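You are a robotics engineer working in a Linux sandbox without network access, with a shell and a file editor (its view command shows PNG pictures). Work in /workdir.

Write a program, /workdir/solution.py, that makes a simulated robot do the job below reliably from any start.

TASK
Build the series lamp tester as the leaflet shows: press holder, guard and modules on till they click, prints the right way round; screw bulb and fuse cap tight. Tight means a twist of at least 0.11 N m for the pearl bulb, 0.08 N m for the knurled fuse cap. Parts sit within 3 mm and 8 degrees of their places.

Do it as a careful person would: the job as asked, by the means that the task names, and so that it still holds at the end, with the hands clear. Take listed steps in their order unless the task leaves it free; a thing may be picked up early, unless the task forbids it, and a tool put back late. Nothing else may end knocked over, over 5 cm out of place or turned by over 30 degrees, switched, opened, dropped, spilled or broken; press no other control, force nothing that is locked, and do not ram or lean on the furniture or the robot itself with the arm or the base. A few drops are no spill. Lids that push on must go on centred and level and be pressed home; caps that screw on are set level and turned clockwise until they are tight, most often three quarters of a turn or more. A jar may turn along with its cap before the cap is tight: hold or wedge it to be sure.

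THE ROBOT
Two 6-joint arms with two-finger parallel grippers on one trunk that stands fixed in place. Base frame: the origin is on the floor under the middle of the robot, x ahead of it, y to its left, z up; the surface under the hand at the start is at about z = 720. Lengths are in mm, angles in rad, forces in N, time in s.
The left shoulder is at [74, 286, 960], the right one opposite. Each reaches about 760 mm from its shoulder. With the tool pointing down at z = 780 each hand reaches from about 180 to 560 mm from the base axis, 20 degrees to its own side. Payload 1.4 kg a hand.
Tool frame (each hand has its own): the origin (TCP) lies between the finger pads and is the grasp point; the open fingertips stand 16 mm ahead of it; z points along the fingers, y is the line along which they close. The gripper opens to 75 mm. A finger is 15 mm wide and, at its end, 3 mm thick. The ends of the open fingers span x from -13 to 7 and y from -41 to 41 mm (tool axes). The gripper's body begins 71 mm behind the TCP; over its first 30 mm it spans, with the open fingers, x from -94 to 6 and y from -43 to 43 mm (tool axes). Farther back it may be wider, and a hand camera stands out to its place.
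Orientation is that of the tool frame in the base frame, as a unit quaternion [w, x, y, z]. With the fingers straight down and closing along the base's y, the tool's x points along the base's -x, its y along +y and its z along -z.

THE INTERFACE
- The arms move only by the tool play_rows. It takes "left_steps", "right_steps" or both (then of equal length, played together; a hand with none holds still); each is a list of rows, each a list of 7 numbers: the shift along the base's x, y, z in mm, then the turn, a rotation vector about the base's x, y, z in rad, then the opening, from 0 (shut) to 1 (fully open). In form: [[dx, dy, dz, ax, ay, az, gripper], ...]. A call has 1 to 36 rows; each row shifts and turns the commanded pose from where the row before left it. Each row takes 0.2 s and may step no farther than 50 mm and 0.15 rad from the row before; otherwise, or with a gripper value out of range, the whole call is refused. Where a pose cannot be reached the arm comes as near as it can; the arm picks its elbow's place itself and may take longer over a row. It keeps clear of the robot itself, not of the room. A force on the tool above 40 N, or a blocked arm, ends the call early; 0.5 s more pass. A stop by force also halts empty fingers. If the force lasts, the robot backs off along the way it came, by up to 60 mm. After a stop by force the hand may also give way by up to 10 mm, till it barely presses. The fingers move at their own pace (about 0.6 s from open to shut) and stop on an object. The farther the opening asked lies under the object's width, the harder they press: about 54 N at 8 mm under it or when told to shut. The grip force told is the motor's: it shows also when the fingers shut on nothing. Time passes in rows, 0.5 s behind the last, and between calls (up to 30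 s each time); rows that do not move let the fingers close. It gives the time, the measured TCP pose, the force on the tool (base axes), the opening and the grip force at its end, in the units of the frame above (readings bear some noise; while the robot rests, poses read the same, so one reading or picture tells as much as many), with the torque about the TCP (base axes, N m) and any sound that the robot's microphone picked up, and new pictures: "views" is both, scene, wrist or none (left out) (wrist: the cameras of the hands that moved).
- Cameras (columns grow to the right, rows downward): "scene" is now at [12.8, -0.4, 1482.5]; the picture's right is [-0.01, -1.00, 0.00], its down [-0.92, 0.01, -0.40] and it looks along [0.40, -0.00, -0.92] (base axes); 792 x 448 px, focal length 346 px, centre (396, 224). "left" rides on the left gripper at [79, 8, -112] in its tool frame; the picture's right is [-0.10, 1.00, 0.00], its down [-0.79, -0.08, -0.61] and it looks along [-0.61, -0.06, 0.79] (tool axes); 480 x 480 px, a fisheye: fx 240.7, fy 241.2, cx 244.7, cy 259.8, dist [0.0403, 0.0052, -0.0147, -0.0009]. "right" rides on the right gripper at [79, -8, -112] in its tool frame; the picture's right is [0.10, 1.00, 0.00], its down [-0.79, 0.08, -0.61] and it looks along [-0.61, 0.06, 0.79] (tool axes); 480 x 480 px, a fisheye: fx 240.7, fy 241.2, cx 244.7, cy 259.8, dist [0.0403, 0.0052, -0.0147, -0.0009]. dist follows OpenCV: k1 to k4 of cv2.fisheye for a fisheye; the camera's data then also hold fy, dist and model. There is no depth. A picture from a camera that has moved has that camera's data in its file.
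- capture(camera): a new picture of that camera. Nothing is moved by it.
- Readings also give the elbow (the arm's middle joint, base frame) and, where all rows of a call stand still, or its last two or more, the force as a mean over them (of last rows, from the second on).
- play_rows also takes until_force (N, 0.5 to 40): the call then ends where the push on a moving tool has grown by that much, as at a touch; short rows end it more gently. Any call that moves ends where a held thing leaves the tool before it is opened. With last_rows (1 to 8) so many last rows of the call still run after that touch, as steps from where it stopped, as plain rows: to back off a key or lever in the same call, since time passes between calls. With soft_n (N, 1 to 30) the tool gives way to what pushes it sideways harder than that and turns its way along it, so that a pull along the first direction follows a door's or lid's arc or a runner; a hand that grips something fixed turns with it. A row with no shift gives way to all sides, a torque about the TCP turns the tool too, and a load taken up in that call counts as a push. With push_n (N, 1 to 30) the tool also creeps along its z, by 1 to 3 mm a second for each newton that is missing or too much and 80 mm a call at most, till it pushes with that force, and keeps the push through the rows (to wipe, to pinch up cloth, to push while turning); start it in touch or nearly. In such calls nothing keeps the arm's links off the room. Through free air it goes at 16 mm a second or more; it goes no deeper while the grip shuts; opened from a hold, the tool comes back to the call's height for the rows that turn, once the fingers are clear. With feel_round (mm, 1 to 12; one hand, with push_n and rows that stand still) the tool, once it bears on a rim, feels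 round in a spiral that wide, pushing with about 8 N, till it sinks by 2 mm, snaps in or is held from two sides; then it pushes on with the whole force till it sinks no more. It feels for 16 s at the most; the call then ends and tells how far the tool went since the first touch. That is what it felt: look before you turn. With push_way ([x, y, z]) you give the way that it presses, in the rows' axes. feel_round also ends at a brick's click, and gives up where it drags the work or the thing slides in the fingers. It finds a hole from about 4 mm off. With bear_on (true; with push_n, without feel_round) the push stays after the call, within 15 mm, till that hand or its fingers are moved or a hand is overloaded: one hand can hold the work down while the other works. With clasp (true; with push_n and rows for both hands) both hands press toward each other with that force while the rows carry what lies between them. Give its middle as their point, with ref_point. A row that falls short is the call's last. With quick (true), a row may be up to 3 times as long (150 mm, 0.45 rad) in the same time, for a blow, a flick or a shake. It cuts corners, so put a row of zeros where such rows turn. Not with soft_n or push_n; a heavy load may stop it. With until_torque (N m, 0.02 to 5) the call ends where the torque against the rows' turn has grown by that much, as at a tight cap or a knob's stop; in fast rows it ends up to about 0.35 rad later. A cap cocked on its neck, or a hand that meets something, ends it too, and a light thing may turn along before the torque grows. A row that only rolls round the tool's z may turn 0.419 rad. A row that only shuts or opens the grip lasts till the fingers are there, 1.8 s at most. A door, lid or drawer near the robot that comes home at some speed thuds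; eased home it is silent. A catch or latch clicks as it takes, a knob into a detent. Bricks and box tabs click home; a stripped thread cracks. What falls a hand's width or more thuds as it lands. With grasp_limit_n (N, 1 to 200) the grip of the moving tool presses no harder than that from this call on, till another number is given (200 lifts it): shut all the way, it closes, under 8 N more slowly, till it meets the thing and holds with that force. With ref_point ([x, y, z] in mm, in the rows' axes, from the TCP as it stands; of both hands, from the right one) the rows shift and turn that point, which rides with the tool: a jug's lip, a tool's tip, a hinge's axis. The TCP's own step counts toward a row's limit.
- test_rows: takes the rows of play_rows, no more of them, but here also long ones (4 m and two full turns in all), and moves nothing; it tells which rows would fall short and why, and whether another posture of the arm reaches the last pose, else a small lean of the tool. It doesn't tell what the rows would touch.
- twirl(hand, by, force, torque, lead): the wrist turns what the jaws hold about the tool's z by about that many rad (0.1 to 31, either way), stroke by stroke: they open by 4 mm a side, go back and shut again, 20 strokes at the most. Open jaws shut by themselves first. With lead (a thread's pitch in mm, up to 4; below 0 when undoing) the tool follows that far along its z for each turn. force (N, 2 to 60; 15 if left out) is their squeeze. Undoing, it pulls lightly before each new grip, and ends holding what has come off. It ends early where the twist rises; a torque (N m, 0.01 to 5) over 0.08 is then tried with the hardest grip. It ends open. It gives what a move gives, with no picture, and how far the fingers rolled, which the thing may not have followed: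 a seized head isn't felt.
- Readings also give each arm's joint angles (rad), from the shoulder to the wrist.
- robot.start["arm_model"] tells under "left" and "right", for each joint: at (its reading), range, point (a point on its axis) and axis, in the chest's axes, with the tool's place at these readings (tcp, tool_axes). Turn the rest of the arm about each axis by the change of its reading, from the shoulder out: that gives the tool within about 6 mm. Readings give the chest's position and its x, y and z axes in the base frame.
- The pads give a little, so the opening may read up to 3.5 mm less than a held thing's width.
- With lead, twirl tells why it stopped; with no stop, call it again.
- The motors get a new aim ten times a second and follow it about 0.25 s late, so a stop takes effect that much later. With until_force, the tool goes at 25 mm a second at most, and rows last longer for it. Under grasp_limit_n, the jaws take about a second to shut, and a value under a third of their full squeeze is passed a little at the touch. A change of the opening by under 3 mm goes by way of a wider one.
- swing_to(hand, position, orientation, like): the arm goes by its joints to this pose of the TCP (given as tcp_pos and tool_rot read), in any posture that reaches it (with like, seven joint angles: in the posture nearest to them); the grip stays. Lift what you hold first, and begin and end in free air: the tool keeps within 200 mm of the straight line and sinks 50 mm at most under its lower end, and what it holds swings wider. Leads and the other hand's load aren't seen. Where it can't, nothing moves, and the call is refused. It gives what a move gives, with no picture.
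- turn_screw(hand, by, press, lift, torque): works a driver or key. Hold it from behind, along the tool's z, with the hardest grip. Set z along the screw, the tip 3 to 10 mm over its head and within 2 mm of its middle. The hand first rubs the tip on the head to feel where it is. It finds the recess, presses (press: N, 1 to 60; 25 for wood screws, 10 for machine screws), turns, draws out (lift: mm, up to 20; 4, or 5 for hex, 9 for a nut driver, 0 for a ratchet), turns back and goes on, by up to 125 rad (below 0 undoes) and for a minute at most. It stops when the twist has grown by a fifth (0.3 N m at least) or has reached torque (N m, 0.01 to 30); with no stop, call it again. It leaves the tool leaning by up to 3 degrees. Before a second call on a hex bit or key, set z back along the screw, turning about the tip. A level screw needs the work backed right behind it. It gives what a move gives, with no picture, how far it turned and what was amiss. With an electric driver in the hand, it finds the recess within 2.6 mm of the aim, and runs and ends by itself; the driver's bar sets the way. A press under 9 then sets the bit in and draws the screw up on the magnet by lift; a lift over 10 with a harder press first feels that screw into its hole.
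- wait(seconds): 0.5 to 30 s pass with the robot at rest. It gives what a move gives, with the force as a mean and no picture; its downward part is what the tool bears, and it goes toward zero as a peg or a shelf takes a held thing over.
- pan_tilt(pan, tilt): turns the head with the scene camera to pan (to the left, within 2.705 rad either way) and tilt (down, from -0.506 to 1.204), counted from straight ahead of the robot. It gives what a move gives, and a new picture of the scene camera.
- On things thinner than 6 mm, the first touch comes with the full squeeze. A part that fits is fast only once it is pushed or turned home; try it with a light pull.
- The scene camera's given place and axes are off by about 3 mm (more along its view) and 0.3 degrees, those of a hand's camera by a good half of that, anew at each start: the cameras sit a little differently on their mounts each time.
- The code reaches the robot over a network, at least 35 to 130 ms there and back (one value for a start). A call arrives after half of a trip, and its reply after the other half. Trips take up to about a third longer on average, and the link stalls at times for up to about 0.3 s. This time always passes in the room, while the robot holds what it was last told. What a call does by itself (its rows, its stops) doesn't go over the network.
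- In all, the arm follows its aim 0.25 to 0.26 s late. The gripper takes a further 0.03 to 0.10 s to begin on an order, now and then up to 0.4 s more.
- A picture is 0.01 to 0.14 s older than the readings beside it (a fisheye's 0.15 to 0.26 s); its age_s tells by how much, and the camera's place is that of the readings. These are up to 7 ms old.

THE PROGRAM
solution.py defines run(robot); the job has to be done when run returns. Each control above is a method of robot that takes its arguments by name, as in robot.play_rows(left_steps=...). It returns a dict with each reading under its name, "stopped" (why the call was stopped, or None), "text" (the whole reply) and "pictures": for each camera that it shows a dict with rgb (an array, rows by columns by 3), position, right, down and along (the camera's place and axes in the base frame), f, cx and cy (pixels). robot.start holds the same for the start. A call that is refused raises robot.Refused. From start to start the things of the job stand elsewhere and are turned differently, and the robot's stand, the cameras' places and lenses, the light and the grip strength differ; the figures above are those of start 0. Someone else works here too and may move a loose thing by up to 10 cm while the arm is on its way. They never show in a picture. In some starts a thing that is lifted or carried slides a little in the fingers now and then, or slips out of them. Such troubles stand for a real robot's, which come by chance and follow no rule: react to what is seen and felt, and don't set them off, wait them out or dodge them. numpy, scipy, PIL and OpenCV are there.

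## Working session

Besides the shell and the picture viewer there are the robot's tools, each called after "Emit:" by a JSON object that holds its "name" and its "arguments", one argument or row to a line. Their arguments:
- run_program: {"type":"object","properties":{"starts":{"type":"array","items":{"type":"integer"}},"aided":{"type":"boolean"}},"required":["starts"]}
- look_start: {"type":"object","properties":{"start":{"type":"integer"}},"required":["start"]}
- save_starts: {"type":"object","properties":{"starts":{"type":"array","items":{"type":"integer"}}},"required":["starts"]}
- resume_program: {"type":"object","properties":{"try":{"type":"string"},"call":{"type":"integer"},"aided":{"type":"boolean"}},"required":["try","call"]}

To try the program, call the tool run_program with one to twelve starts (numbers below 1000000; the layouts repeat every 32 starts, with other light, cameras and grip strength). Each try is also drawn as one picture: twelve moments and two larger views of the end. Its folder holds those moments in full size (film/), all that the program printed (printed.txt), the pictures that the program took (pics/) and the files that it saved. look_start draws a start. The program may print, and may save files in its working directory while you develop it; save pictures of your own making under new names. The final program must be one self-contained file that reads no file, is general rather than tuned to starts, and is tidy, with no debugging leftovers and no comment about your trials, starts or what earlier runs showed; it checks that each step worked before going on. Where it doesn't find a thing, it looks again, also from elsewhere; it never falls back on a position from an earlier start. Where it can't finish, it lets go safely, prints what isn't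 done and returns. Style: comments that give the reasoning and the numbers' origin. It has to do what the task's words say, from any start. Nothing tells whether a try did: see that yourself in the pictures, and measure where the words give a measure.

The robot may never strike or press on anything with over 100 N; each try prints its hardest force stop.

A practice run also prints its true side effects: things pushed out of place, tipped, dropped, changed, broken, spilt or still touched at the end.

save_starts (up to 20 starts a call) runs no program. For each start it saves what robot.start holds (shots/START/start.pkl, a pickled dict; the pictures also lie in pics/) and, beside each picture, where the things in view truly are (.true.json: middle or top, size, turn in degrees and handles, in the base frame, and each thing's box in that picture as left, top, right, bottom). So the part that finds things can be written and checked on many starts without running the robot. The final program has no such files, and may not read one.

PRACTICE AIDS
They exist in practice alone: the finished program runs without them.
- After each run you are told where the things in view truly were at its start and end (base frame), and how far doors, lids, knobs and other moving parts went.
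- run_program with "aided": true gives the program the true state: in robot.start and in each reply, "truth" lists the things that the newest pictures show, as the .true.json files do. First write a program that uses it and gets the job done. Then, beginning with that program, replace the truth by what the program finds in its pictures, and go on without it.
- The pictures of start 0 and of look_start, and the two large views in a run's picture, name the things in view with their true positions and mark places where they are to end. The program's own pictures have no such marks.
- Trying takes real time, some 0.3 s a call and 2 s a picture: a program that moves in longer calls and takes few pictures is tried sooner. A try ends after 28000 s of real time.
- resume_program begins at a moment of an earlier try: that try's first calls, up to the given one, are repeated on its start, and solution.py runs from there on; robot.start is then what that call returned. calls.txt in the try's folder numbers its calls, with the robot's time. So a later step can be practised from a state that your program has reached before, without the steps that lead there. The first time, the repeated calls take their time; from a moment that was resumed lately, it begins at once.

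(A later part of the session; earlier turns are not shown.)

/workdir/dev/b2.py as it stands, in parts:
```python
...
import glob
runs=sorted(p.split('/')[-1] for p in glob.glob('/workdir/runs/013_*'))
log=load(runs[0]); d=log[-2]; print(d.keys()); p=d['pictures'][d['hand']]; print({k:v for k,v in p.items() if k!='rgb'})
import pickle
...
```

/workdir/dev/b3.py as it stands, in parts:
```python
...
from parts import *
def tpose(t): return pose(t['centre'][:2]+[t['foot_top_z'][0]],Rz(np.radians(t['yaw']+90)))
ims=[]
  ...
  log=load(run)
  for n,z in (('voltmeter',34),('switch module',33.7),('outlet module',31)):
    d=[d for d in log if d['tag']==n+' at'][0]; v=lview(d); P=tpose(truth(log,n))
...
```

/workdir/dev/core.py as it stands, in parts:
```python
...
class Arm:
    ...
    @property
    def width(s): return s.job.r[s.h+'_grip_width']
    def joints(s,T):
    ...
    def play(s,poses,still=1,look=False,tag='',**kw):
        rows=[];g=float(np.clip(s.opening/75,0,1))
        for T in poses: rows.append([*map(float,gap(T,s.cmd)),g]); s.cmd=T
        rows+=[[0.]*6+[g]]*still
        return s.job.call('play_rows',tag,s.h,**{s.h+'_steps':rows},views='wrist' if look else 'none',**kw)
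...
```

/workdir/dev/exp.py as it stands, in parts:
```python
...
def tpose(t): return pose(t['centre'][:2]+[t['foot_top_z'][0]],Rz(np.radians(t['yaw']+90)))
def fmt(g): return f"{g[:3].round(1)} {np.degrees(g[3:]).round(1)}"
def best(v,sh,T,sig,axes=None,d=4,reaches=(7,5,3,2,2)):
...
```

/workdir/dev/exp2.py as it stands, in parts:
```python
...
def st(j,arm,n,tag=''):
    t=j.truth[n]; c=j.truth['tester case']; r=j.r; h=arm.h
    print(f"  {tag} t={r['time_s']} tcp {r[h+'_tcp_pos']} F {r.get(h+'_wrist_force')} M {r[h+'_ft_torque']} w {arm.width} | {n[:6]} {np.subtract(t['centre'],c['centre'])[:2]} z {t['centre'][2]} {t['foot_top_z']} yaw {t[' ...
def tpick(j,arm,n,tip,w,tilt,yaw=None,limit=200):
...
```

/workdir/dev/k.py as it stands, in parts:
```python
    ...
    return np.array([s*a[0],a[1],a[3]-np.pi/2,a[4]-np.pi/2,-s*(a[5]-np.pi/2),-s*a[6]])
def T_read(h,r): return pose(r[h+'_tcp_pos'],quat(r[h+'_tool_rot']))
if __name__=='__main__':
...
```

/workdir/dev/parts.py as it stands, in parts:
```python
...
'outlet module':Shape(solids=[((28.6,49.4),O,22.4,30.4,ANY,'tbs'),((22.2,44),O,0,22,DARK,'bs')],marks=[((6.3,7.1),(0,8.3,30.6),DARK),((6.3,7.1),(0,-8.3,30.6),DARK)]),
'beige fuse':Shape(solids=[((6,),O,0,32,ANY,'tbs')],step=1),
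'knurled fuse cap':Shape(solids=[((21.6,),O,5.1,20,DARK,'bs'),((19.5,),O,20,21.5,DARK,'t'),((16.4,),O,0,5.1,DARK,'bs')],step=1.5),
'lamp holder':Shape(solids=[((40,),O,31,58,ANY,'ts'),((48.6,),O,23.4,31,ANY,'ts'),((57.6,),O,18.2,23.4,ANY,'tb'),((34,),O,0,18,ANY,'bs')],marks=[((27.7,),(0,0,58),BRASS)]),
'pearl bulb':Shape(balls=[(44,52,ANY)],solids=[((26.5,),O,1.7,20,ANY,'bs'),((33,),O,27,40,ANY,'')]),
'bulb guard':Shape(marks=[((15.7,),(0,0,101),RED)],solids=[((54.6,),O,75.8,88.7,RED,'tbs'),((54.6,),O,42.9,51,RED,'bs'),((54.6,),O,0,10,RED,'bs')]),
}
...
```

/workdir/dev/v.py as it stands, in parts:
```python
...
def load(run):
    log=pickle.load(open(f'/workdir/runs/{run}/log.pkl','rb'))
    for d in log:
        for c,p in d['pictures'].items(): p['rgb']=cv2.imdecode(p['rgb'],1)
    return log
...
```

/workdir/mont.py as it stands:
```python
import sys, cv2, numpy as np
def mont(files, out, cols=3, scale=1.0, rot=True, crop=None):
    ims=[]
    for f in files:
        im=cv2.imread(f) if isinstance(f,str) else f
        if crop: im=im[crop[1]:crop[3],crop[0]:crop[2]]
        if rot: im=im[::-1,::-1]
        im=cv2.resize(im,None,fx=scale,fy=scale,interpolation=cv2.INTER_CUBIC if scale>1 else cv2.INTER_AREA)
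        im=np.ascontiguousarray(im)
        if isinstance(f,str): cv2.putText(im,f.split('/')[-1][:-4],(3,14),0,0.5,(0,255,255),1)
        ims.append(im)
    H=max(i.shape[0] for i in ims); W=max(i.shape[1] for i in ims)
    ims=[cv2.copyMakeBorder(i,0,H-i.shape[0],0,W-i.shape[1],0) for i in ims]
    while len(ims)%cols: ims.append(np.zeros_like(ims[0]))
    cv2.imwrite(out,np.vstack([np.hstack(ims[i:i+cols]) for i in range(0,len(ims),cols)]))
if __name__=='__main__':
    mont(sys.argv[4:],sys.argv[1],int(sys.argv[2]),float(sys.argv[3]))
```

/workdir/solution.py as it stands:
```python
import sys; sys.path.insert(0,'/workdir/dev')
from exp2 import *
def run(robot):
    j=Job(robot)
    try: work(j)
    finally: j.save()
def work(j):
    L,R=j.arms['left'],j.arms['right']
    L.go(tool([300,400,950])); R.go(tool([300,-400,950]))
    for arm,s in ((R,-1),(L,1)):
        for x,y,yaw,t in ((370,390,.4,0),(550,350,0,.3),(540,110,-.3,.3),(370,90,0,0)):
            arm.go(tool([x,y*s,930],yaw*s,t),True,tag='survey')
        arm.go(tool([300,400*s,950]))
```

View /workdir/v/a.png

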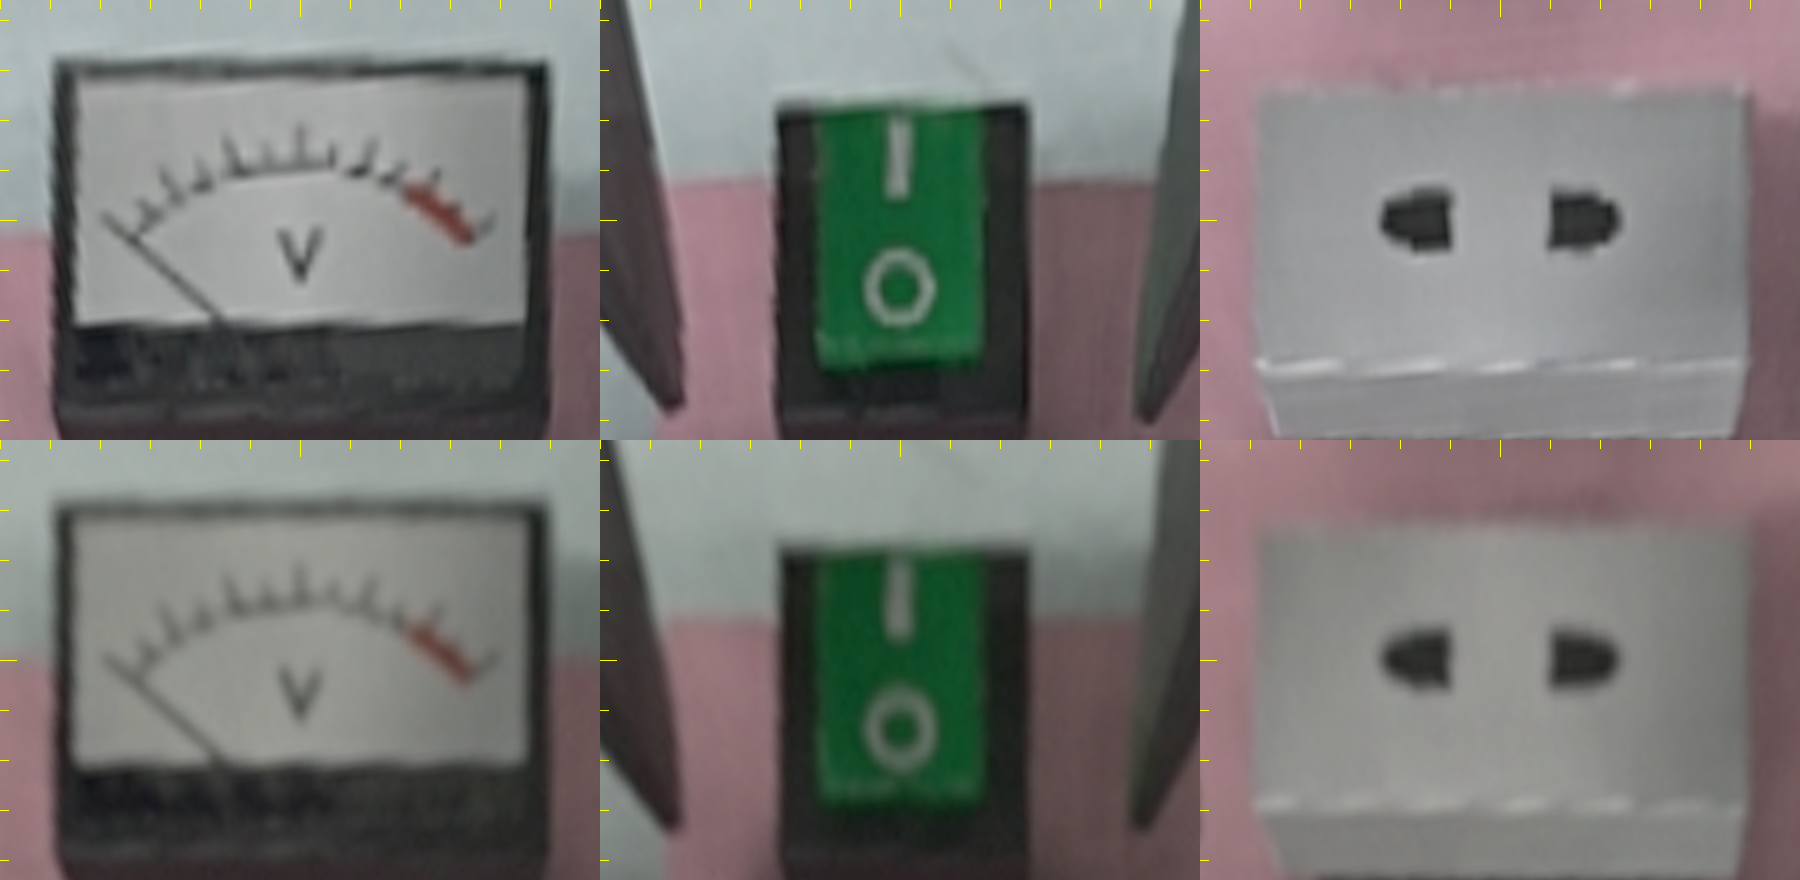

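```bash
mkdir -p /workdir/src; cd /workdir/src
cat > p0_head.py <<'E'
"""Builds the series lamp tester with two soft arms and their hand cameras.

The arms' readings are off by millimetres and degrees, while the parts fit with half a
millimetre of play.  So everything is measured in the hands' pictures, by fitting the edges of
simple solids, and a part is always measured against the case in one and the same picture.

Lengths are in mm, angles in rad; a pose is a 4 x 4 matrix in the base frame unless told otherwise.
"""
import copy
import itertools
from dataclasses import dataclass, field, replace

import cv2
import numpy as np
from scipy import ndimage
from scipy.spatial.transform import Rotation


class Trouble(Exception):
    """A step did not go as planned; the job looks again and makes a new plan."""


# ---------------------------------------------------------------------------------- geometry

X, Y, Z = np.eye(3)
DOWN = np.diag([-1., 1, -1])        # the tool straight down, its camera on the robot's side


def rot(vector):
    return cv2.Rodrigues(np.asarray(vector, float))[0]


def pose(place=(0, 0, 0), axes=np.eye(3)):
    T = np.eye(4)
    T[:3, :3], T[:3, 3] = axes, place
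    return T


def turn(vector):
    return pose(axes=rot(vector))


def inv(T):
    return pose(-T[:3, :3].T @ T[:3, 3], T[:3, :3].T)


def carry(T, points):
    return np.asarray(points, float) @ T[:3, :3].T + T[:3, 3]


def up(T, height):
    return pose(Z * height) @ T


def gap(A, B):
    """The shift and the rotation vector that take pose B to pose A."""
    return np.r_[A[:3, 3] - B[:3, 3], Rotation.from_matrix(A[:3, :3] @ B[:3, :3].T).as_rotvec()]


def nudge(T, step):
    """Undoes gap: T shifted, and turned about its own origin."""
    return pose(T[:3, 3] + step[:3], rot(step[3:6]) @ T[:3, :3])


def yaw_of(T):
    return np.arctan2(T[1, 0], T[0, 0])


def unit(v):
    return v / (np.linalg.norm(v, axis=-1, keepdims=True) + 1e-12)


def tool(place, yaw=0., tilt=0.):
    """A tool pose whose fingers lean away from the robot by tilt."""
    return pose(place, rot(Z * yaw) @ rot(-Y * tilt) @ DOWN)


# -------------------------------------------------------------------------------- kinematics

# Taken from the robot's arm model.  With all joints at zero the upper arm stands upright, the
# forearm is level and the tool points down.  Each link leads from one joint to the next.
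SIDE = {'left': 1, 'right': -1}
JOINT_AXES = np.array([Z, Y, Y, Y, X, Z])
LINKS = np.array([[20, 0, 0], [0, 0, 264], [245, 0, 60], [0, 0, -74], [0, 0, 0], [-44, 0, -166.3]])
JOINT_LOW = np.array([-2.4, -1.5, -1.2, -3.0, -1.45, -1.98])
JOINT_HIGH = np.array([2.4, 2.0, 1.4, -0.07, 1.45, 1.98])


def shoulder(hand):
    return np.array([60., 300 * SIDE[hand], 960])


def chain(hand, joints):
    """The tool's pose, and each joint's place and axis."""
    place, axes, places, turns = shoulder(hand), np.eye(3), [], []
    for axis, link, angle in zip(JOINT_AXES, LINKS, joints):
        places.append(place)
        turns.append(axes @ axis)
        axes = axes @ rot(axis * angle)
        place = place + axes @ link
    return pose(place, axes @ DOWN), np.array(places), np.array(turns)


def forward(hand, joints):
    return chain(hand, joints)[0]


def jacobian(hand, joints):
    T, places, axes = chain(hand, joints)
    return np.vstack([np.cross(axes, T[:3, 3] - places).T, axes.T])


def inverse(hand, T):
    """The joints (elbow up) for a pose or an array of poses; NaN where it is out of reach."""
    R = T[..., :3, :3] @ DOWN
    wrist = T[..., :3, 3] - R @ LINKS[5] - shoulder(hand)
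    swing = np.arctan2(wrist[..., 1], wrist[..., 0])
    cos, sin = np.cos(swing)[..., None], np.sin(swing)[..., None]
    ahead, aside = cos * R[..., 0, :] + sin * R[..., 1, :], cos * R[..., 1, :] - sin * R[..., 0, :]
    pitch = np.arctan2(ahead[..., 2], R[..., 2, 2])
    out = np.hypot(wrist[..., 0], wrist[..., 1]) - LINKS[0, 0] - LINKS[3, 2] * np.sin(pitch)
    rise = wrist[..., 2] - LINKS[3, 2] * np.cos(pitch)
    upper, fore, span = LINKS[1, 2], np.linalg.norm(LINKS[2]), np.hypot(out, rise)
    with np.errstate(invalid='ignore'):
        lift = np.arccos((upper ** 2 + span ** 2 - fore ** 2) / (2 * upper * span))
        drop = np.arccos((fore ** 2 + span ** 2 - upper ** 2) / (2 * fore * span))
    lean = np.pi / 2 - np.arctan2(rise, out) - lift
    elbow = np.arctan2(LINKS[2, 2], LINKS[2, 0]) + lift + drop - np.pi / 2
    return np.stack([swing, lean, elbow, pitch - lean - elbow, np.arcsin(np.clip(-aside[..., 2], -1, 1)),
                     np.arctan2(aside[..., 0], aside[..., 1])], -1)


E
cat > p1_shapes.py <<'E'
# ------------------------------------------------------------------------------------ shapes

@dataclass
class Solid:
    """An upright box (two sizes) or cylinder (one size).  With no height it is a flat mark.

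    rims tells which outlines show in pictures: t(op), b(ottom), s(ides); 'ball' makes it a ball.
    """
    size: tuple
    low: float
    high: float
    colour: str
    rims: str = 'tbs'
    frame: np.ndarray = field(default_factory=pose)

    def outline(self, step):
        """Points round the cross-section, and their outward normals."""
        if len(self.size) == 1:
            count = max(12, int(np.pi * self.size[0] / step))
            angle = (np.arange(count) + .5) * 2 * np.pi / count
            normals = np.outer(np.cos(angle), X) + np.outer(np.sin(angle), Y)
            return normals * self.size[0] / 2, normals
        points, normals = [], []
        for (out, along), (depth, length) in (((X, Y), self.size), ((Y, X), self.size[::-1])):
            reach = length / 2 - min(2, length / 4)        # corners are blurred: keep off them
            for sign, t in itertools.product((-1, 1), np.linspace(-reach, reach, max(2, int(length / step)))):
                points.append(sign * out * depth / 2 + t * along)
                normals.append(sign * out)
        return np.array(points), np.array(normals)

    def hull(self):
        """Points whose convex hull is the solid."""
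        if len(self.size) == 1:
            ring = self.outline(self.size[0] / 6)[0]
        else:
            ring = np.array([(i * self.size[0], j * self.size[1], 0) for i in (-.5, .5) for j in (-.5, .5)])
        if self.rims == 'ball':
            rings = [ring * np.cos(a) + Z * (self.low + self.size[0] * (1 + np.sin(a)) / 2)
                     for a in np.linspace(-np.pi / 2, np.pi / 2, 9)]
        else:
            rings = [ring + Z * self.low, ring + Z * self.high]
        return carry(self.frame, np.vstack(rings))

    def holds(self, points, grow=0.):
        x, y, z = np.moveaxis(carry(inv(self.frame), points), -1, 0)
        z = abs(z - (self.low + self.high) / 2)
        if self.rims == 'ball':
            return x * x + y * y + z * z < (self.size[0] / 2 + grow) ** 2
        within = z < (self.high - self.low) / 2 + grow
        if len(self.size) == 1:
            return within & (np.hypot(x, y) < self.size[0] / 2 + grow)
        return within & (abs(x) < self.size[0] / 2 + grow) & (abs(y) < self.size[1] / 2 + grow)

    def edges(self, eye, step):
        """The silhouette seen from eye: points, tangents, and a direction out of the solid."""
        eye = carry(inv(self.frame), eye)
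        ring, normals = self.outline(step)
        radius, found = self.size[0] / 2, []
        if self.rims == 'ball':
            middle = Z * (self.low + radius)
            toward, near = unit(eye - middle), radius / np.linalg.norm(eye - middle)
            across = unit(np.cross(toward, [0, 1, .01]))
            normals = normals[:, :2] @ [across, np.cross(toward, across)]
            found.append((middle + radius * (near * toward + np.sqrt(1 - near ** 2) * normals),
                          np.cross(toward, normals), normals))
        elif self.low == self.high:
            if eye[2] > self.high:
                found.append((ring + Z * self.high, np.cross(Z, normals), normals))
        else:
            facing = np.sum((eye - ring) * normals, 1) > 0
            for rim, height, out in (('t', self.high, Z), ('b', self.low, -Z)):
                if rim in self.rims:
                    open_face = (eye - Z * height) @ out > 0
                    pick = facing != open_face
                    found.append((ring[pick] + Z * height, np.cross(Z, normals[pick]),
                                  normals[pick] if open_face else out))
            if 's' in self.rims:
                if len(self.size) == 1:
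                    half = np.arccos(min(1, radius / np.hypot(*eye[:2])))
                    corners = [radius * rot(Z * side * half) @ unit(eye * [1, 1, 0]) for side in (-1, 1)]
                else:
                    a, b = self.size[0] / 2, self.size[1] / 2
                    corners = [np.array([i * a, j * b, 0]) for i in (-1, 1) for j in (-1, 1)
                               if (i * eye[0] > a) != (j * eye[1] > b)]
                heights = np.arange(self.low + 1.5, self.high - 1.4, step)
                found += [(corner + np.outer(heights, Z), Z, unit(corner)) for corner in corners]
        axes = self.frame[:3, :3].T
        return [np.stack(np.broadcast_arrays(carry(self.frame, p), t @ axes, o @ axes), 1) for p, t, o in found]


def mark(size, place, colour, turned=(0, 0, 0)):
    return Solid(size, 0, 0, colour, frame=pose(place, rot(turned)))


def placed(shape, T):
    """A shape is a list of solids; this one stands at pose T."""
    return [replace(solid, frame=T @ solid.frame) for solid in shape]


def hull(shape):
    return np.vstack([solid.hull() for solid in shape])


def hidden(shape, points, eye, reach=120):
    """Which points the shape hides from the eye."""
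    rays = points[..., None, :] + unit(eye - points)[..., None, :] * np.geomspace(1.5, reach, 24)[:, None]
    behind = np.zeros(points.shape[:-1], bool)
    for solid in shape:
        if solid.high > solid.low and solid.colour != 'red':        # the red guard is an open cage
            behind |= solid.holds(rays, -.05).any(-1)
    return behind


E
cat > p2_kit.py <<'E'
# ----------------------------------------------------------------------------------- the kit

# The kit's measures were taken from pictures of it.  A part's origin is the middle of its foot;
# the case's is the middle of its panel.  Both have x pointing away from whoever reads the print.
TABLE = 720.
PANEL = 770.


@dataclass
class Part:
    name: str
    shape: list
    seat: tuple             # its foot in the case's frame, when it is home
    entry: float            # how far the foot goes on from the mouth to the seat
    play: float             # how far off centre the mouth still takes it
    width: tuple            # between the fingers: along its x and y, or its diameter
    hold: float             # the height at which the pads hold it
    squeeze: float          # grip force
    hole: tuple = ()        # its hole in the panel
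    light: tuple = ()       # points of its print that are lighter than those opposite them
    press: tuple = ()       # height and finger opening for pressing it on from above
    thread: tuple = ()      # pitch, turns to the stop, grip force for tightening


PARTS = [
    Part('voltmeter',
         [Solid((29.6, 43.9), 0, 22, 'dark', 'bs'), Solid((36, 50), 22, 32.4, 'dark'),
          mark((25, 45.6), (1.9, 0, 34), 'print')],
         seat=(30, -22, -22), entry=22, play=1.0, width=(36, 50), hold=29, squeeze=200, hole=(31, 45),
         light=((12, 12, 34), (12.5, 0, 34), (12, -12, 34), (-.7, 13.7, 34)), press=(34, 30)),
    Part('switch',
         [Solid((26.4, 20.9), 0, 22, 'dark', 'bs'), Solid((32, 26), 22, 30.4, 'dark'),
          mark((21.7, 16.3), (-.4, 0, 33.7), 'green')],
         seat=(-33, 2, -22), entry=22, play=1.0, width=(32, 26), hold=28, squeeze=200, hole=(28, 22),
         light=((-6.8, 3, 33.7), (-6.8, -3, 33.7), (6, 0, 33.7), (7.5, 0, 33.7)), press=(30.4, 19.5)),
    Part('outlet',
         [Solid((22.4, 44), 0, 22, 'dark', 'bs'), Solid((28.6, 49.4), 22.4, 30.4, 'white'),
          mark((6.3, 7.1), (0, 8.3, 30.6), 'dark'), mark((6.3, 7.1), (0, -8.3, 30.6), 'dark')],
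         seat=(-33, -66, -22), entry=22, play=1.0, width=(29, 50), hold=28, squeeze=200, hole=(24, 45),
         press=(30.4, 30)),
    Part('fuse',
         [Solid((6,), 0, 32, 'beige')],
         seat=(33, -88, -12), entry=22, play=.8, width=(6,), hold=28, squeeze=200),
    Part('fuse cap',
         [Solid((16.4,), 0, 5.1, 'dark', 'bs'), Solid((21.6,), 5.1, 20, 'dark', 'bs'),
          Solid((19.5,), 20, 21.5, 'dark', 't')],
         seat=(33, -88, 4), entry=6, play=1.5, width=(22,), hold=15, squeeze=200, thread=(1.5, 3, 25)),
    Part('lamp holder',
         [Solid((34,), 0, 18, 'white', 'bs'), Solid((57.6,), 18.2, 23.4, 'white', 'tb'),
          Solid((48.6,), 23.4, 31, 'white', 'ts'), Solid((40,), 31, 58, 'white', 'ts'),
          mark((27.7,), (0, 0, 58), 'brass')],
         seat=(12, 68, -18), entry=18, play=1.1, width=(40,), hold=47, squeeze=200, hole=(35,), press=(58, 31)),
    Part('bulb',
         [Solid((26.5,), 1.7, 20, 'metal', 'bs'), Solid((33,), 27, 40, 'white', ''),
          Solid((44,), 30, 74, 'white', 'ball')],
         seat=(12, 68, 16), entry=24, play=1.5, width=(44,), hold=50, squeeze=20, thread=(3.6, 2.5, 12)),
    Part('guard',
         [Solid((54.6,), 0, 10, 'red', 'bs'), Solid((54.6,), 42.9, 51, 'red', 'bs'),
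          Solid((54.6,), 75.8, 88.7, 'red'), mark((15.7,), (0, 0, 101), 'red')],
         seat=(12, 68, 5), entry=60, play=2.0, width=(54,), hold=80, squeeze=30, press=(101, 6)),
]

CASE = [Solid((130, 230), -24, 0, 'cream', 't'), Solid((126, 226), TABLE - PANEL, -24, 'dark', ''),
        mark((130, 230), (0, 0, 0), 'cream')]
FUSE_TUBE = Solid((12.7,), 1, 10, 'dark', 'ts', pose((33, -88, 0)))
PAD = [Solid((164, 184), -24, 0, 'pink', ''), mark((164, 184), (0, 0, 0), 'pink')]
# An A3 card that leans back; its origin is the middle of its lower edge.
LEAFLET = [Solid((297, 420), -120, 0, 'white', '', turn(-Y * 1.1) @ pose(X * 148.5)),
           Solid((297, 420), 0, 0, 'white', '', turn(-Y * 1.1) @ pose(X * 148.5))]


E
cat > p3_see.py <<'E'
# ---------------------------------------------------------------------------------- pictures

# Where a colour meets its surroundings, this mix of red, green and blue falls from inside to
# outside.  The other colours may be lighter or darker than what is behind them.
TONES = {'dark': (-1 / 3, -1 / 3, -1 / 3), 'print': (1 / 3, 1 / 3, 1 / 3), 'red': (1, -.6, -.4),
         'pink': (1, -.8, -.2), 'green': (-.5, 1, -.2), 'brass': (0, -.3, -.7)}
# A finger's corners in the tool's frame, y counted from its pad.
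FINGER = np.array([(7, 0, 16), (7, 3, 16), (-4, 0, 16), (-4, 3, 16), (8, 24, -52),
                   (12, 24, -72), (12, 0, -72), (-62, 0, -72), (-62, 20, -72)], float)


def mount(hand):
    """The hand camera's pose in the tool's frame, as the robot gives it."""
    side = SIDE[hand]
    axes = [[-.0975 * side, -.7871, -.609], [.9952, -.0771 * side, -.0597 * side], [0, -.612, .7908]]
    return pose((79.2, 7.7 * side, -112.3), Rotation.from_matrix(axes).as_matrix())


def sample(image, pixels, how=cv2.INTER_LINEAR):
    flat = pixels.reshape(-1, 2).astype(np.float32)
    grid = np.pad(flat, ((0, 1024 - len(flat) % 1024), (0, 0))).reshape(-1, 1024, 2)    # remap wants rows
    found = cv2.remap(image, grid, None, how).reshape((-1,) + image.shape[2:])
    return found[:len(flat)].reshape(pixels.shape[:-1] + image.shape[2:])


def spread(image, size):
    return cv2.dilate(image, np.ones((size, size), np.uint8))


class View:
    """A picture of a hand's fisheye, with the joint readings at which it was taken."""

    def __init__(self, picture, hand, joints, opening, rig):
        self.lens, self.hand, self.joints = picture, hand, joints
        self.rgb = cv2.GaussianBlur(picture['rgb'].astype(np.float32), (0, 0), .6)
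        self.camera = rig.camera(hand, joints)
        self.free = np.zeros(self.rgb.shape[:2], np.uint8)          # 1 where the room shows
        cv2.circle(self.free, (int(picture['cx']), int(picture['cy'])), 262, 1, -1)     # the lens's circle
        self.free[:3] = self.free[:, :3] = self.free[:, -3:] = 0
        self.free[326:, 68:422] = 0                                 # the gripper's body
        for side in (-1, 1):
            self.cover(carry(self.camera @ inv(rig.mount(hand)), (FINGER + Y * opening / 2) * [1, side, 1]), 2)

    def project(self, points):
        local, lens = carry(inv(self.camera), points), self.lens
        radius = np.hypot(local[..., 0], local[..., 1]) + 1e-9
        angle = np.arctan2(radius, local[..., 2])
        bent = angle * np.polyval(np.r_[lens['dist'][::-1], 1], np.minimum(angle ** 2, 2))
        return local[..., :2] * (bent / radius)[..., None] * [lens['f'], lens['fy']] + [lens['cx'], lens['cy']]

    def sees(self, pixels):
        return sample(self.free, pixels, cv2.INTER_NEAREST) > 0

    def cover(self, points, margin):
        mask = np.zeros_like(self.free)
        cv2.fillConvexPoly(mask, cv2.convexHull(np.round(self.project(points)).astype(np.int32)), 1)
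        self.free = self.free & (1 - spread(mask, 2 * margin + 1))

    def without(self, shape):
        """The same picture with this shape masked out."""
        view = copy.copy(self)
        for solid in shape:
            view.cover(solid.hull(), 3)
        return view

    def edges(self, shape, T, scenery=(), spacing=3.):
        """The shape's edge points in sight: places, pixels, outward normals there, and colours."""
        eye = carry(inv(T), self.camera[:3, 3])
        step = spacing * np.linalg.norm(eye) / self.lens['f']
        runs = [(run, solid.colour) for solid in shape for run in solid.edges(eye, step)]
        edges = np.concatenate([run for run, _ in runs] + [np.zeros((0, 3, 3))])
        colours = np.array([colour for run, colour in runs for _ in run])
        points = carry(T, edges[:, 0])
        pixels = self.project(points)
        along, out = (self.project(carry(T, edges[:, 0] + .1 * edges[:, k])) - pixels for k in (1, 2))
        normals = unit(along[:, ::-1] * [-1, 1])
        normals *= np.sign(np.sum(normals * out, 1))[:, None]
        keep = ~hidden(shape, edges[:, 0], eye) & ~hidden(scenery, points, self.camera[:3, 3])
        return points[keep], pixels[keep], normals[keep], colours[keep]

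    def nearest_edges(self, pixels, normals, tones, reach):
        """For each point: how far along its normal the picture's edge lies, and its strength."""
        steps = np.arange(-reach - 1.5, reach + 1.51, .5)
        line = pixels[:, None] + normals[:, None] * steps[:, None]
        along = normals[:, None, ::-1] * [-1, 1]
        profile = sum(sample(self.rgb, line + k * along) for k in (-1, 0, 1)) / 3
        fall = profile[:, :-4] - profile[:, 4:]
        fall = np.where(tones.any(1)[:, None], np.sum(fall * tones[:, None], 2), np.linalg.norm(fall, axis=2) / 1.7)
        before, here, after, steps = fall[:, :-2], fall[:, 1:-1], fall[:, 2:], steps[3:-3]
        peak = (here >= before) & (here > after) & (here > 0) & self.sees(line[:, 3:-3])
        merit = np.where(peak, np.sqrt(abs(here)) * np.exp(-.5 * (steps / reach) ** 2), 0)
        best = np.arange(len(pixels)), merit.argmax(1)
        a, b, c = before[best], here[best], after[best]
        return steps[best[1]] + .25 * (a - c) / np.minimum(a - 2 * b + c, -1e-6), np.where(merit[best] > 0, b, 0)


@dataclass
class Fit:
    pose: np.ndarray
    score: float = 0.       # the share of the shape's edge points that lie on an edge of the picture
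    count: int = 0
    cov: np.ndarray = None


def doubt(sigmas, axes=np.eye(3)):
    """The covariance of a pose whose shifts and turns along these axes have such deviations."""
    both = np.kron(np.eye(2), axes)
    return both @ np.diag(np.square(sigmas)) @ both.T


def fit(view, shape, guess, cov, reaches=(6, 4, 3, 2, 2), start=None, scenery=()):
    """Moves the shape from guess, as far as cov makes likely, till its edges lie on the picture's.

    A seventh unknown tells by how many pixels blur makes light things seem to grow.
    """
    T, bloom = guess if start is None else start, 0.
    prior = np.diag(np.r_[np.zeros(6), .3 ** -2])
    prior[:6, :6] = np.linalg.inv(cov)
    for reach in reaches:
        found = view.edges(shape, T, scenery)
        points, pixels, normals, colours = (values[view.sees(found[1])] for values in found)
        if len(points) < 8:
            return Fit(T)
        tones = np.array([TONES.get(colour, (0, 0, 0)) for colour in colours])
        offsets, strength = view.nearest_edges(pixels, normals, tones, reach)
        slope = np.stack([np.sum((view.project(points + .1 * axis) - pixels) * normals, 1) / .1 for axis in (X, Y, Z)], 1)
        J = np.c_[slope, np.cross(points - T[:3, 3], slope), (colours == 'print') * 1. - (colours == 'dark')]
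        offsets -= J[:, 6] * bloom
        step, strayed = np.zeros(7), np.r_[gap(T, guess), bloom]
        for scale in np.geomspace(reach, max(.6, reach / 5), 6):        # outliers count less and less
            weights = np.clip(strength / 10, 0, 1) * (strength > 2) / (1 + ((offsets - J @ step) / scale) ** 2) ** 2 / .7 ** 2
            normal = J.T @ (J * weights[:, None]) + prior
            step = np.linalg.solve(normal, J.T @ (weights * offsets) - prior @ strayed)
        T, bloom = nudge(T, step), bloom + step[6]
    on_edge = (abs(offsets - J @ step) < 1) & (strength > 3)
    return Fit(T, on_edge.mean(), len(points), np.linalg.inv(normal)[:6, :6])


E
cat > p4_rig.py <<'E'
# ------------------------------------------------------------------------------- calibration

LANDMARKS = ('case', 'left pad', 'right pad', 'leaflet')


class Rig:
    """A Kalman filter over all that is unknown but steady.

    For each arm it holds six joint offsets and the camera's shift on its mount; for each
    landmark its place and yaw.  Every picture of a landmark ties them together.
    """

    def __init__(self):
        self.state = np.zeros(18 + 4 * len(LANDMARKS))
        self.cov = np.eye(len(self.state)) * 1.6 ** 2               # the mounts' stated error
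        for hand in SIDE:
            # The readings are off by degrees but only by millimetres, so the offsets largely cancel.
            known = np.eye(6) / .045 ** 2
            for x, y, z in ((400, 0, 800), (400, 300, 800), (280, 200, 950)):
                J = jacobian(hand, inverse(hand, tool((x, y * SIDE[hand], z), 0, .3)))[:3]
                known += J.T @ J / 7. ** 2
            span = self.span(hand)[:6]
            self.cov[np.ix_(span, span)] = np.linalg.inv(known)

    @staticmethod
    def span(name):
        if name in SIDE:
            return np.arange(9) + 9 * list(SIDE).index(name)
        return np.arange(4) + 18 + 4 * LANDMARKS.index(name)

    def offsets(self, hand):
        return self.state[self.span(hand)[:6]]

    def mount(self, hand):
        return mount(hand) @ pose(self.state[self.span(hand)[6:]])

    def camera(self, hand, joints):
        return forward(hand, joints + self.offsets(hand)) @ self.mount(hand)

    def landmark(self, name):
        *place, yaw = self.state[self.span(name)]
        return pose(place, rot(Z * yaw))

    def put(self, name, T, height_doubt):
        """Forgets what was known of a landmark and takes T for a rough guess."""
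        span = self.span(name)
        self.state[span] = *T[:3, 3], yaw_of(T)
        self.cov[span] = self.cov[:, span] = 0
        self.cov[span, span] = np.square([20, 20, height_doubt, .1])

    def linearise(self, view, name, seen):
        """How far the landmark as seen from the camera lies from its place, and the slope of that."""
        def miss(change):
            rig = copy.copy(self)
            rig.state = self.state + change
            return gap(rig.camera(view.hand, view.joints) @ seen, rig.landmark(name))
        error, slope = miss(0), np.zeros((6, len(self.state)))
        for k in np.r_[self.span(view.hand), self.span(name)]:
            slope[:, k] = (miss(1e-4 * np.eye(len(self.state))[k]) - error) / 1e-4
        return error, slope

    def expect(self, view, name):
        """The covariance of where this view shows the landmark."""
        slope = self.linearise(view, name, inv(view.camera) @ self.landmark(name))[1]
        return slope @ self.cov @ slope.T + doubt([1.5, 1.5, 1.5, .005, .005, .006])

    def learn(self, view, name, found):
        noise = found.cov + doubt([.7, .7, .7, .002, .002, .004])   # the play of the gears
        seen, before = inv(view.camera) @ found.pose, self.state
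        for _ in range(3):
            error, slope = self.linearise(view, name, seen)
            gain = self.cov @ slope.T @ np.linalg.inv(slope @ self.cov @ slope.T + noise)
            self.state = before - gain @ (error + slope @ (before - self.state))
        self.cov = self.cov - gain @ slope @ self.cov
        view.camera = self.camera(view.hand, view.joints)


E
cat > build.py <<'E'
import glob
open('/workdir/dev/sol.py','w').write(''.join(open(f).read() for f in sorted(glob.glob('/workdir/src/p*.py'))).rstrip()+'\n')
E
python3 build.py; cd ../dev; cat > u.py <<'E'
import sys,pickle,glob,time; sys.path.insert(0,'/workdir')
from mont import mont
from sol import *
np.set_printoptions(linewidth=200,suppress=True,precision=2)
def load(run):
    log=pickle.load(open(f'/workdir/runs/{run}/log.pkl','rb'))
    for d in log:
        for c,p in d['pictures'].items(): p['rgb']=cv2.imdecode(p['rgb'],1)
    return log
def qread(d,h):
    w,x,y,z=d[h+'_tool_rot']; return inverse(h,pose(d[h+'_tcp_pos'],Rotation.from_quat([x,y,z,w]).as_matrix()))
def mkview(d,rig,h=None):
    h=h or d['hand']; return View(d['pictures'][h],h,qread(d,h),d[h+'_grip_width'],rig)
TN={'voltmeter':'voltmeter','switch':'switch module','outlet':'outlet module','fuse':'beige fuse','fuse cap':'knurled fuse cap','lamp holder':'lamp holder','bulb':'pearl bulb','guard':'bulb guard','case':'tester case','left pad':'lamp parts pad','right pad':'module pad','leaflet':'lamp tester leaflet'}
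PN={p.name:p for p in PARTS}
def truths(log):
    T={}
    for d in log:
        for t in d.get('truth') or []: T.setdefault(t['name'],t)
    return {k:T[n] for k,n in TN.items() if n in T}
def tpose(n,t):
    R=rot(Z*np.radians(t['yaw']+90)); c=t['centre'][:2]
    if n=='case': return pose(c+[770],R)
    if 'pad' in n: return pose(c+[t['foot_top_z'][1]],R)
    if n=='leaflet': return pose(c+[720],R)@pose([-96,0,0])
    return pose(c+[t['foot_top_z'][0]],R)
def fmt(g): return f"{g[:3].round(1)} {np.degrees(g[3:]).round(1)}"
def draw(view,items,scale=2,box=None,g=.7):
    im=cv2.resize((255*(view.lens['rgb'][...,::-1]/255.)**g).astype(np.uint8),None,fx=scale,fy=scale,interpolation=cv2.INTER_CUBIC)
    for shape,T in items:
        p=view.edges(shape,T)[1]
        for q,m in zip(p,view.sees(p)):
            if np.all(abs(q)<2000): cv2.circle(im,tuple(int(a) for a in np.round(((q+.5)*scale-.5)*16)),10,(0,255,255) if m else (255,0,0),-1,cv2.LINE_AA,4)
    if box:
        c=np.round((p.min(0)+p.max(0))/2*scale).astype(int); r=int(box*scale)
        im=cv2.copyMakeBorder(im,r,r,r,r,0)[max(0,c[1]):max(0,c[1])+2*r,max(0,c[0]):max(0,c[0])+2*r]
    return im
SURVEYS=sorted(p.split('/')[-1] for p in glob.glob('/workdir/runs/013_*'))
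def survey(run):
    log=load(run); rig=Rig()
    return rig,[mkview(d,rig) for d in log if d['tag']=='survey' and d['hand'] in d['pictures']],truths(log)
E
cat > b4.py <<'E'
from u import *
case=CASE+[FUSE_TUBE]+[mark(p.hole,p.seat[:2]+(0,),'dark') for p in PARTS if p.hole]
SHP={'case':case,'left pad':PAD,'right pad':PAD}
out={}
for run in SURVEYS:
    t0=time.time(); rig,views,tr=survey(run)
    for n in SHP: rig.put(n,tpose(n,tr[n]),.1); s=rig.span(n); rig.cov[s,s]=np.square([.5,.5,.2,.006])
    line=[]
    for n in ('case','right pad','left pad'):
        for k in (2,6,3,7,0,1,4,5):
            v=views[k]; v.camera=rig.camera(v.hand,v.joints); T=rig.landmark(n); cov=rig.expect(v,n)
            p=v.edges(SHP[n],T)[1]
            if v.sees(p).mean()<.45: continue
            st=[(0,0)] if cov[0,0]+cov[1,1]<30 else [(a,b) for a in (-14,0,14) for b in (-14,0,14)]
            f=max((fit(v,SHP[n],T,cov,(10,7,5,3,2),pose([a,b,0])@T) for a,b in st),key=lambda f:f.score)
            line.append(f'{n[0]}{k}:{f.score:.2f}')
            if f.score>.6: rig.learn(v,n,f)
    print(run,*line,round(time.time()-t0,1)); out[run]=rig
    for v in views: v.camera=rig.camera(v.hand,v.joints)
    if run=='013_start27':
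        mont([draw(v,[(SHP[n],rig.landmark(n)) for n in SHP]+[(LEAFLET,tpose('leaflet',tr['leaflet']))]+[(p.shape,tpose(p.name,tr[p.name])) for p in PARTS],1) for v in views],'/workdir/v/a.png',4,1); print(tr['leaflet'],tr['left pad'],tr['right pad'])
pickle.dump(out,open('rigs.pkl','wb'))
E
python3 b4.py
```

```text
013_start0 c2:0.98 c6:0.97 c3:0.98 c7:1.00 r2:0.48 r6:0.67 r3:0.47 r7:0.44 r0:0.61 r1:0.24 l3:0.69 l7:0.46 l4:0.43 l5:0.53 2.2
013_start10 c2:0.99 c6:0.92 c3:1.00 c7:1.00 r2:0.68 r6:0.52 r3:0.26 r7:0.47 r0:0.62 r1:0.40 l2:0.71 l6:0.37 l3:0.60 l7:0.62 l4:0.56 l5:0.55 2.5
013_start11 c2:0.99 c6:0.95 c3:1.00 c7:1.00 c1:0.99 c4:1.00 c5:1.00 r2:0.58 r6:0.48 r3:0.62 r7:0.55 r0:0.66 r1:0.43 l2:0.58 l6:0.61 l3:0.60 l7:0.68 l4:0.60 l5:0.41 2.5
013_start13 c2:0.99 c6:1.00 c3:1.00 c7:1.00 c0:1.00 c1:1.00 r2:0.75 r6:0.24 r3:0.66 r7:0.35 r0:0.49 r1:0.33 l2:0.62 l6:0.34 l3:0.48 l7:0.58 l4:0.66 l5:0.50 2.6
013_start14 c2:0.99 c6:1.00 c3:1.00 c7:1.00 r2:0.56 r6:0.75 r3:0.52 r7:0.54 r0:0.43 r1:0.61 l7:0.55 l4:0.40 2.2
013_start16 c2:0.36 c6:1.00 c3:1.00 c7:1.00 c0:0.45 r6:0.78 r3:0.49 r7:0.45 r0:0.53 r1:0.35 l3:0.66 l7:0.50 l4:0.34 l5:0.47 2.6
013_start24 c2:0.99 c6:1.00 c3:1.00 c7:1.00 r2:0.56 r6:0.46 r3:0.26 r7:0.50 r0:0.47 r1:0.70 l7:0.51 l4:0.50 l5:0.47 2.2
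013_start25 c2:0.99 c6:0.28 c3:1.00 c7:1.00 c0:0.99 r2:0.55 r6:0.02 r3:0.60 r7:0.52 r0:0.53 r1:0.64 l3:0.56 l7:0.58 l4:0.39 2.8
013_start27 c2:0.99 c6:0.39 c3:1.00 c7:1.00 c0:1.00 c1:0.99 r2:0.83 r6:0.11 r3:0.57 r7:0.28 r0:0.24 r1:0.60 l2:1.00 l3:0.62 l7:0.54 l4:0.42 l5:0.34 2.9
{'name': 'lamp tester leaflet', 'centre': [811.0, -100.0, 853.0], 'size': [420.0, 193.0, 265.0], 'yaw': -88.0, 'tilt': 0, 'foot_top_z': [720.0, 985.0]} {'name': 'lamp parts pad', 'centre': [443.0, 264.0, 732.0], 'size': [164.0, 184.0, 24.0], 'yaw': -106.0, 'tilt': 0, 'foot_top_z': [720.0, 744.0]} {'name': 'module pad', 'centre': [516.0, -336.0, 728.0], 'size': [164.0, 184.0, 16.0], 'yaw': -96.0, 'tilt': 0, 'foot_top_z': [720.0, 736.0]}
013_start7 c2:0.99 c6:0.94 c3:1.00 c7:1.00 r2:0.66 r6:0.50 r3:0.53 r7:0.50 r0:0.64 r1:0.25 l2:0.64 l3:0.63 l7:0.48 l4:0.53 l5:0.43 2.3
013_start8 c2:1.00 c6:0.99 c3:1.00 c7:1.00 c0:0.99 c1:0.99 r6:0.55 r3:0.53 r7:0.31 r0:0.48 r1:0.27 l3:0.61 l7:0.46 l4:0.38 2.4
013_start9 c2:1.00 c6:0.47 c0:0.98 c1:1.00 r2:0.64 r6:0.21 r3:0.56 r7:0.52 r1:0.43 l2:0.64 l6:0.21 l3:0.55 l7:0.65 l4:0.73 l5:0.38 3.2
```

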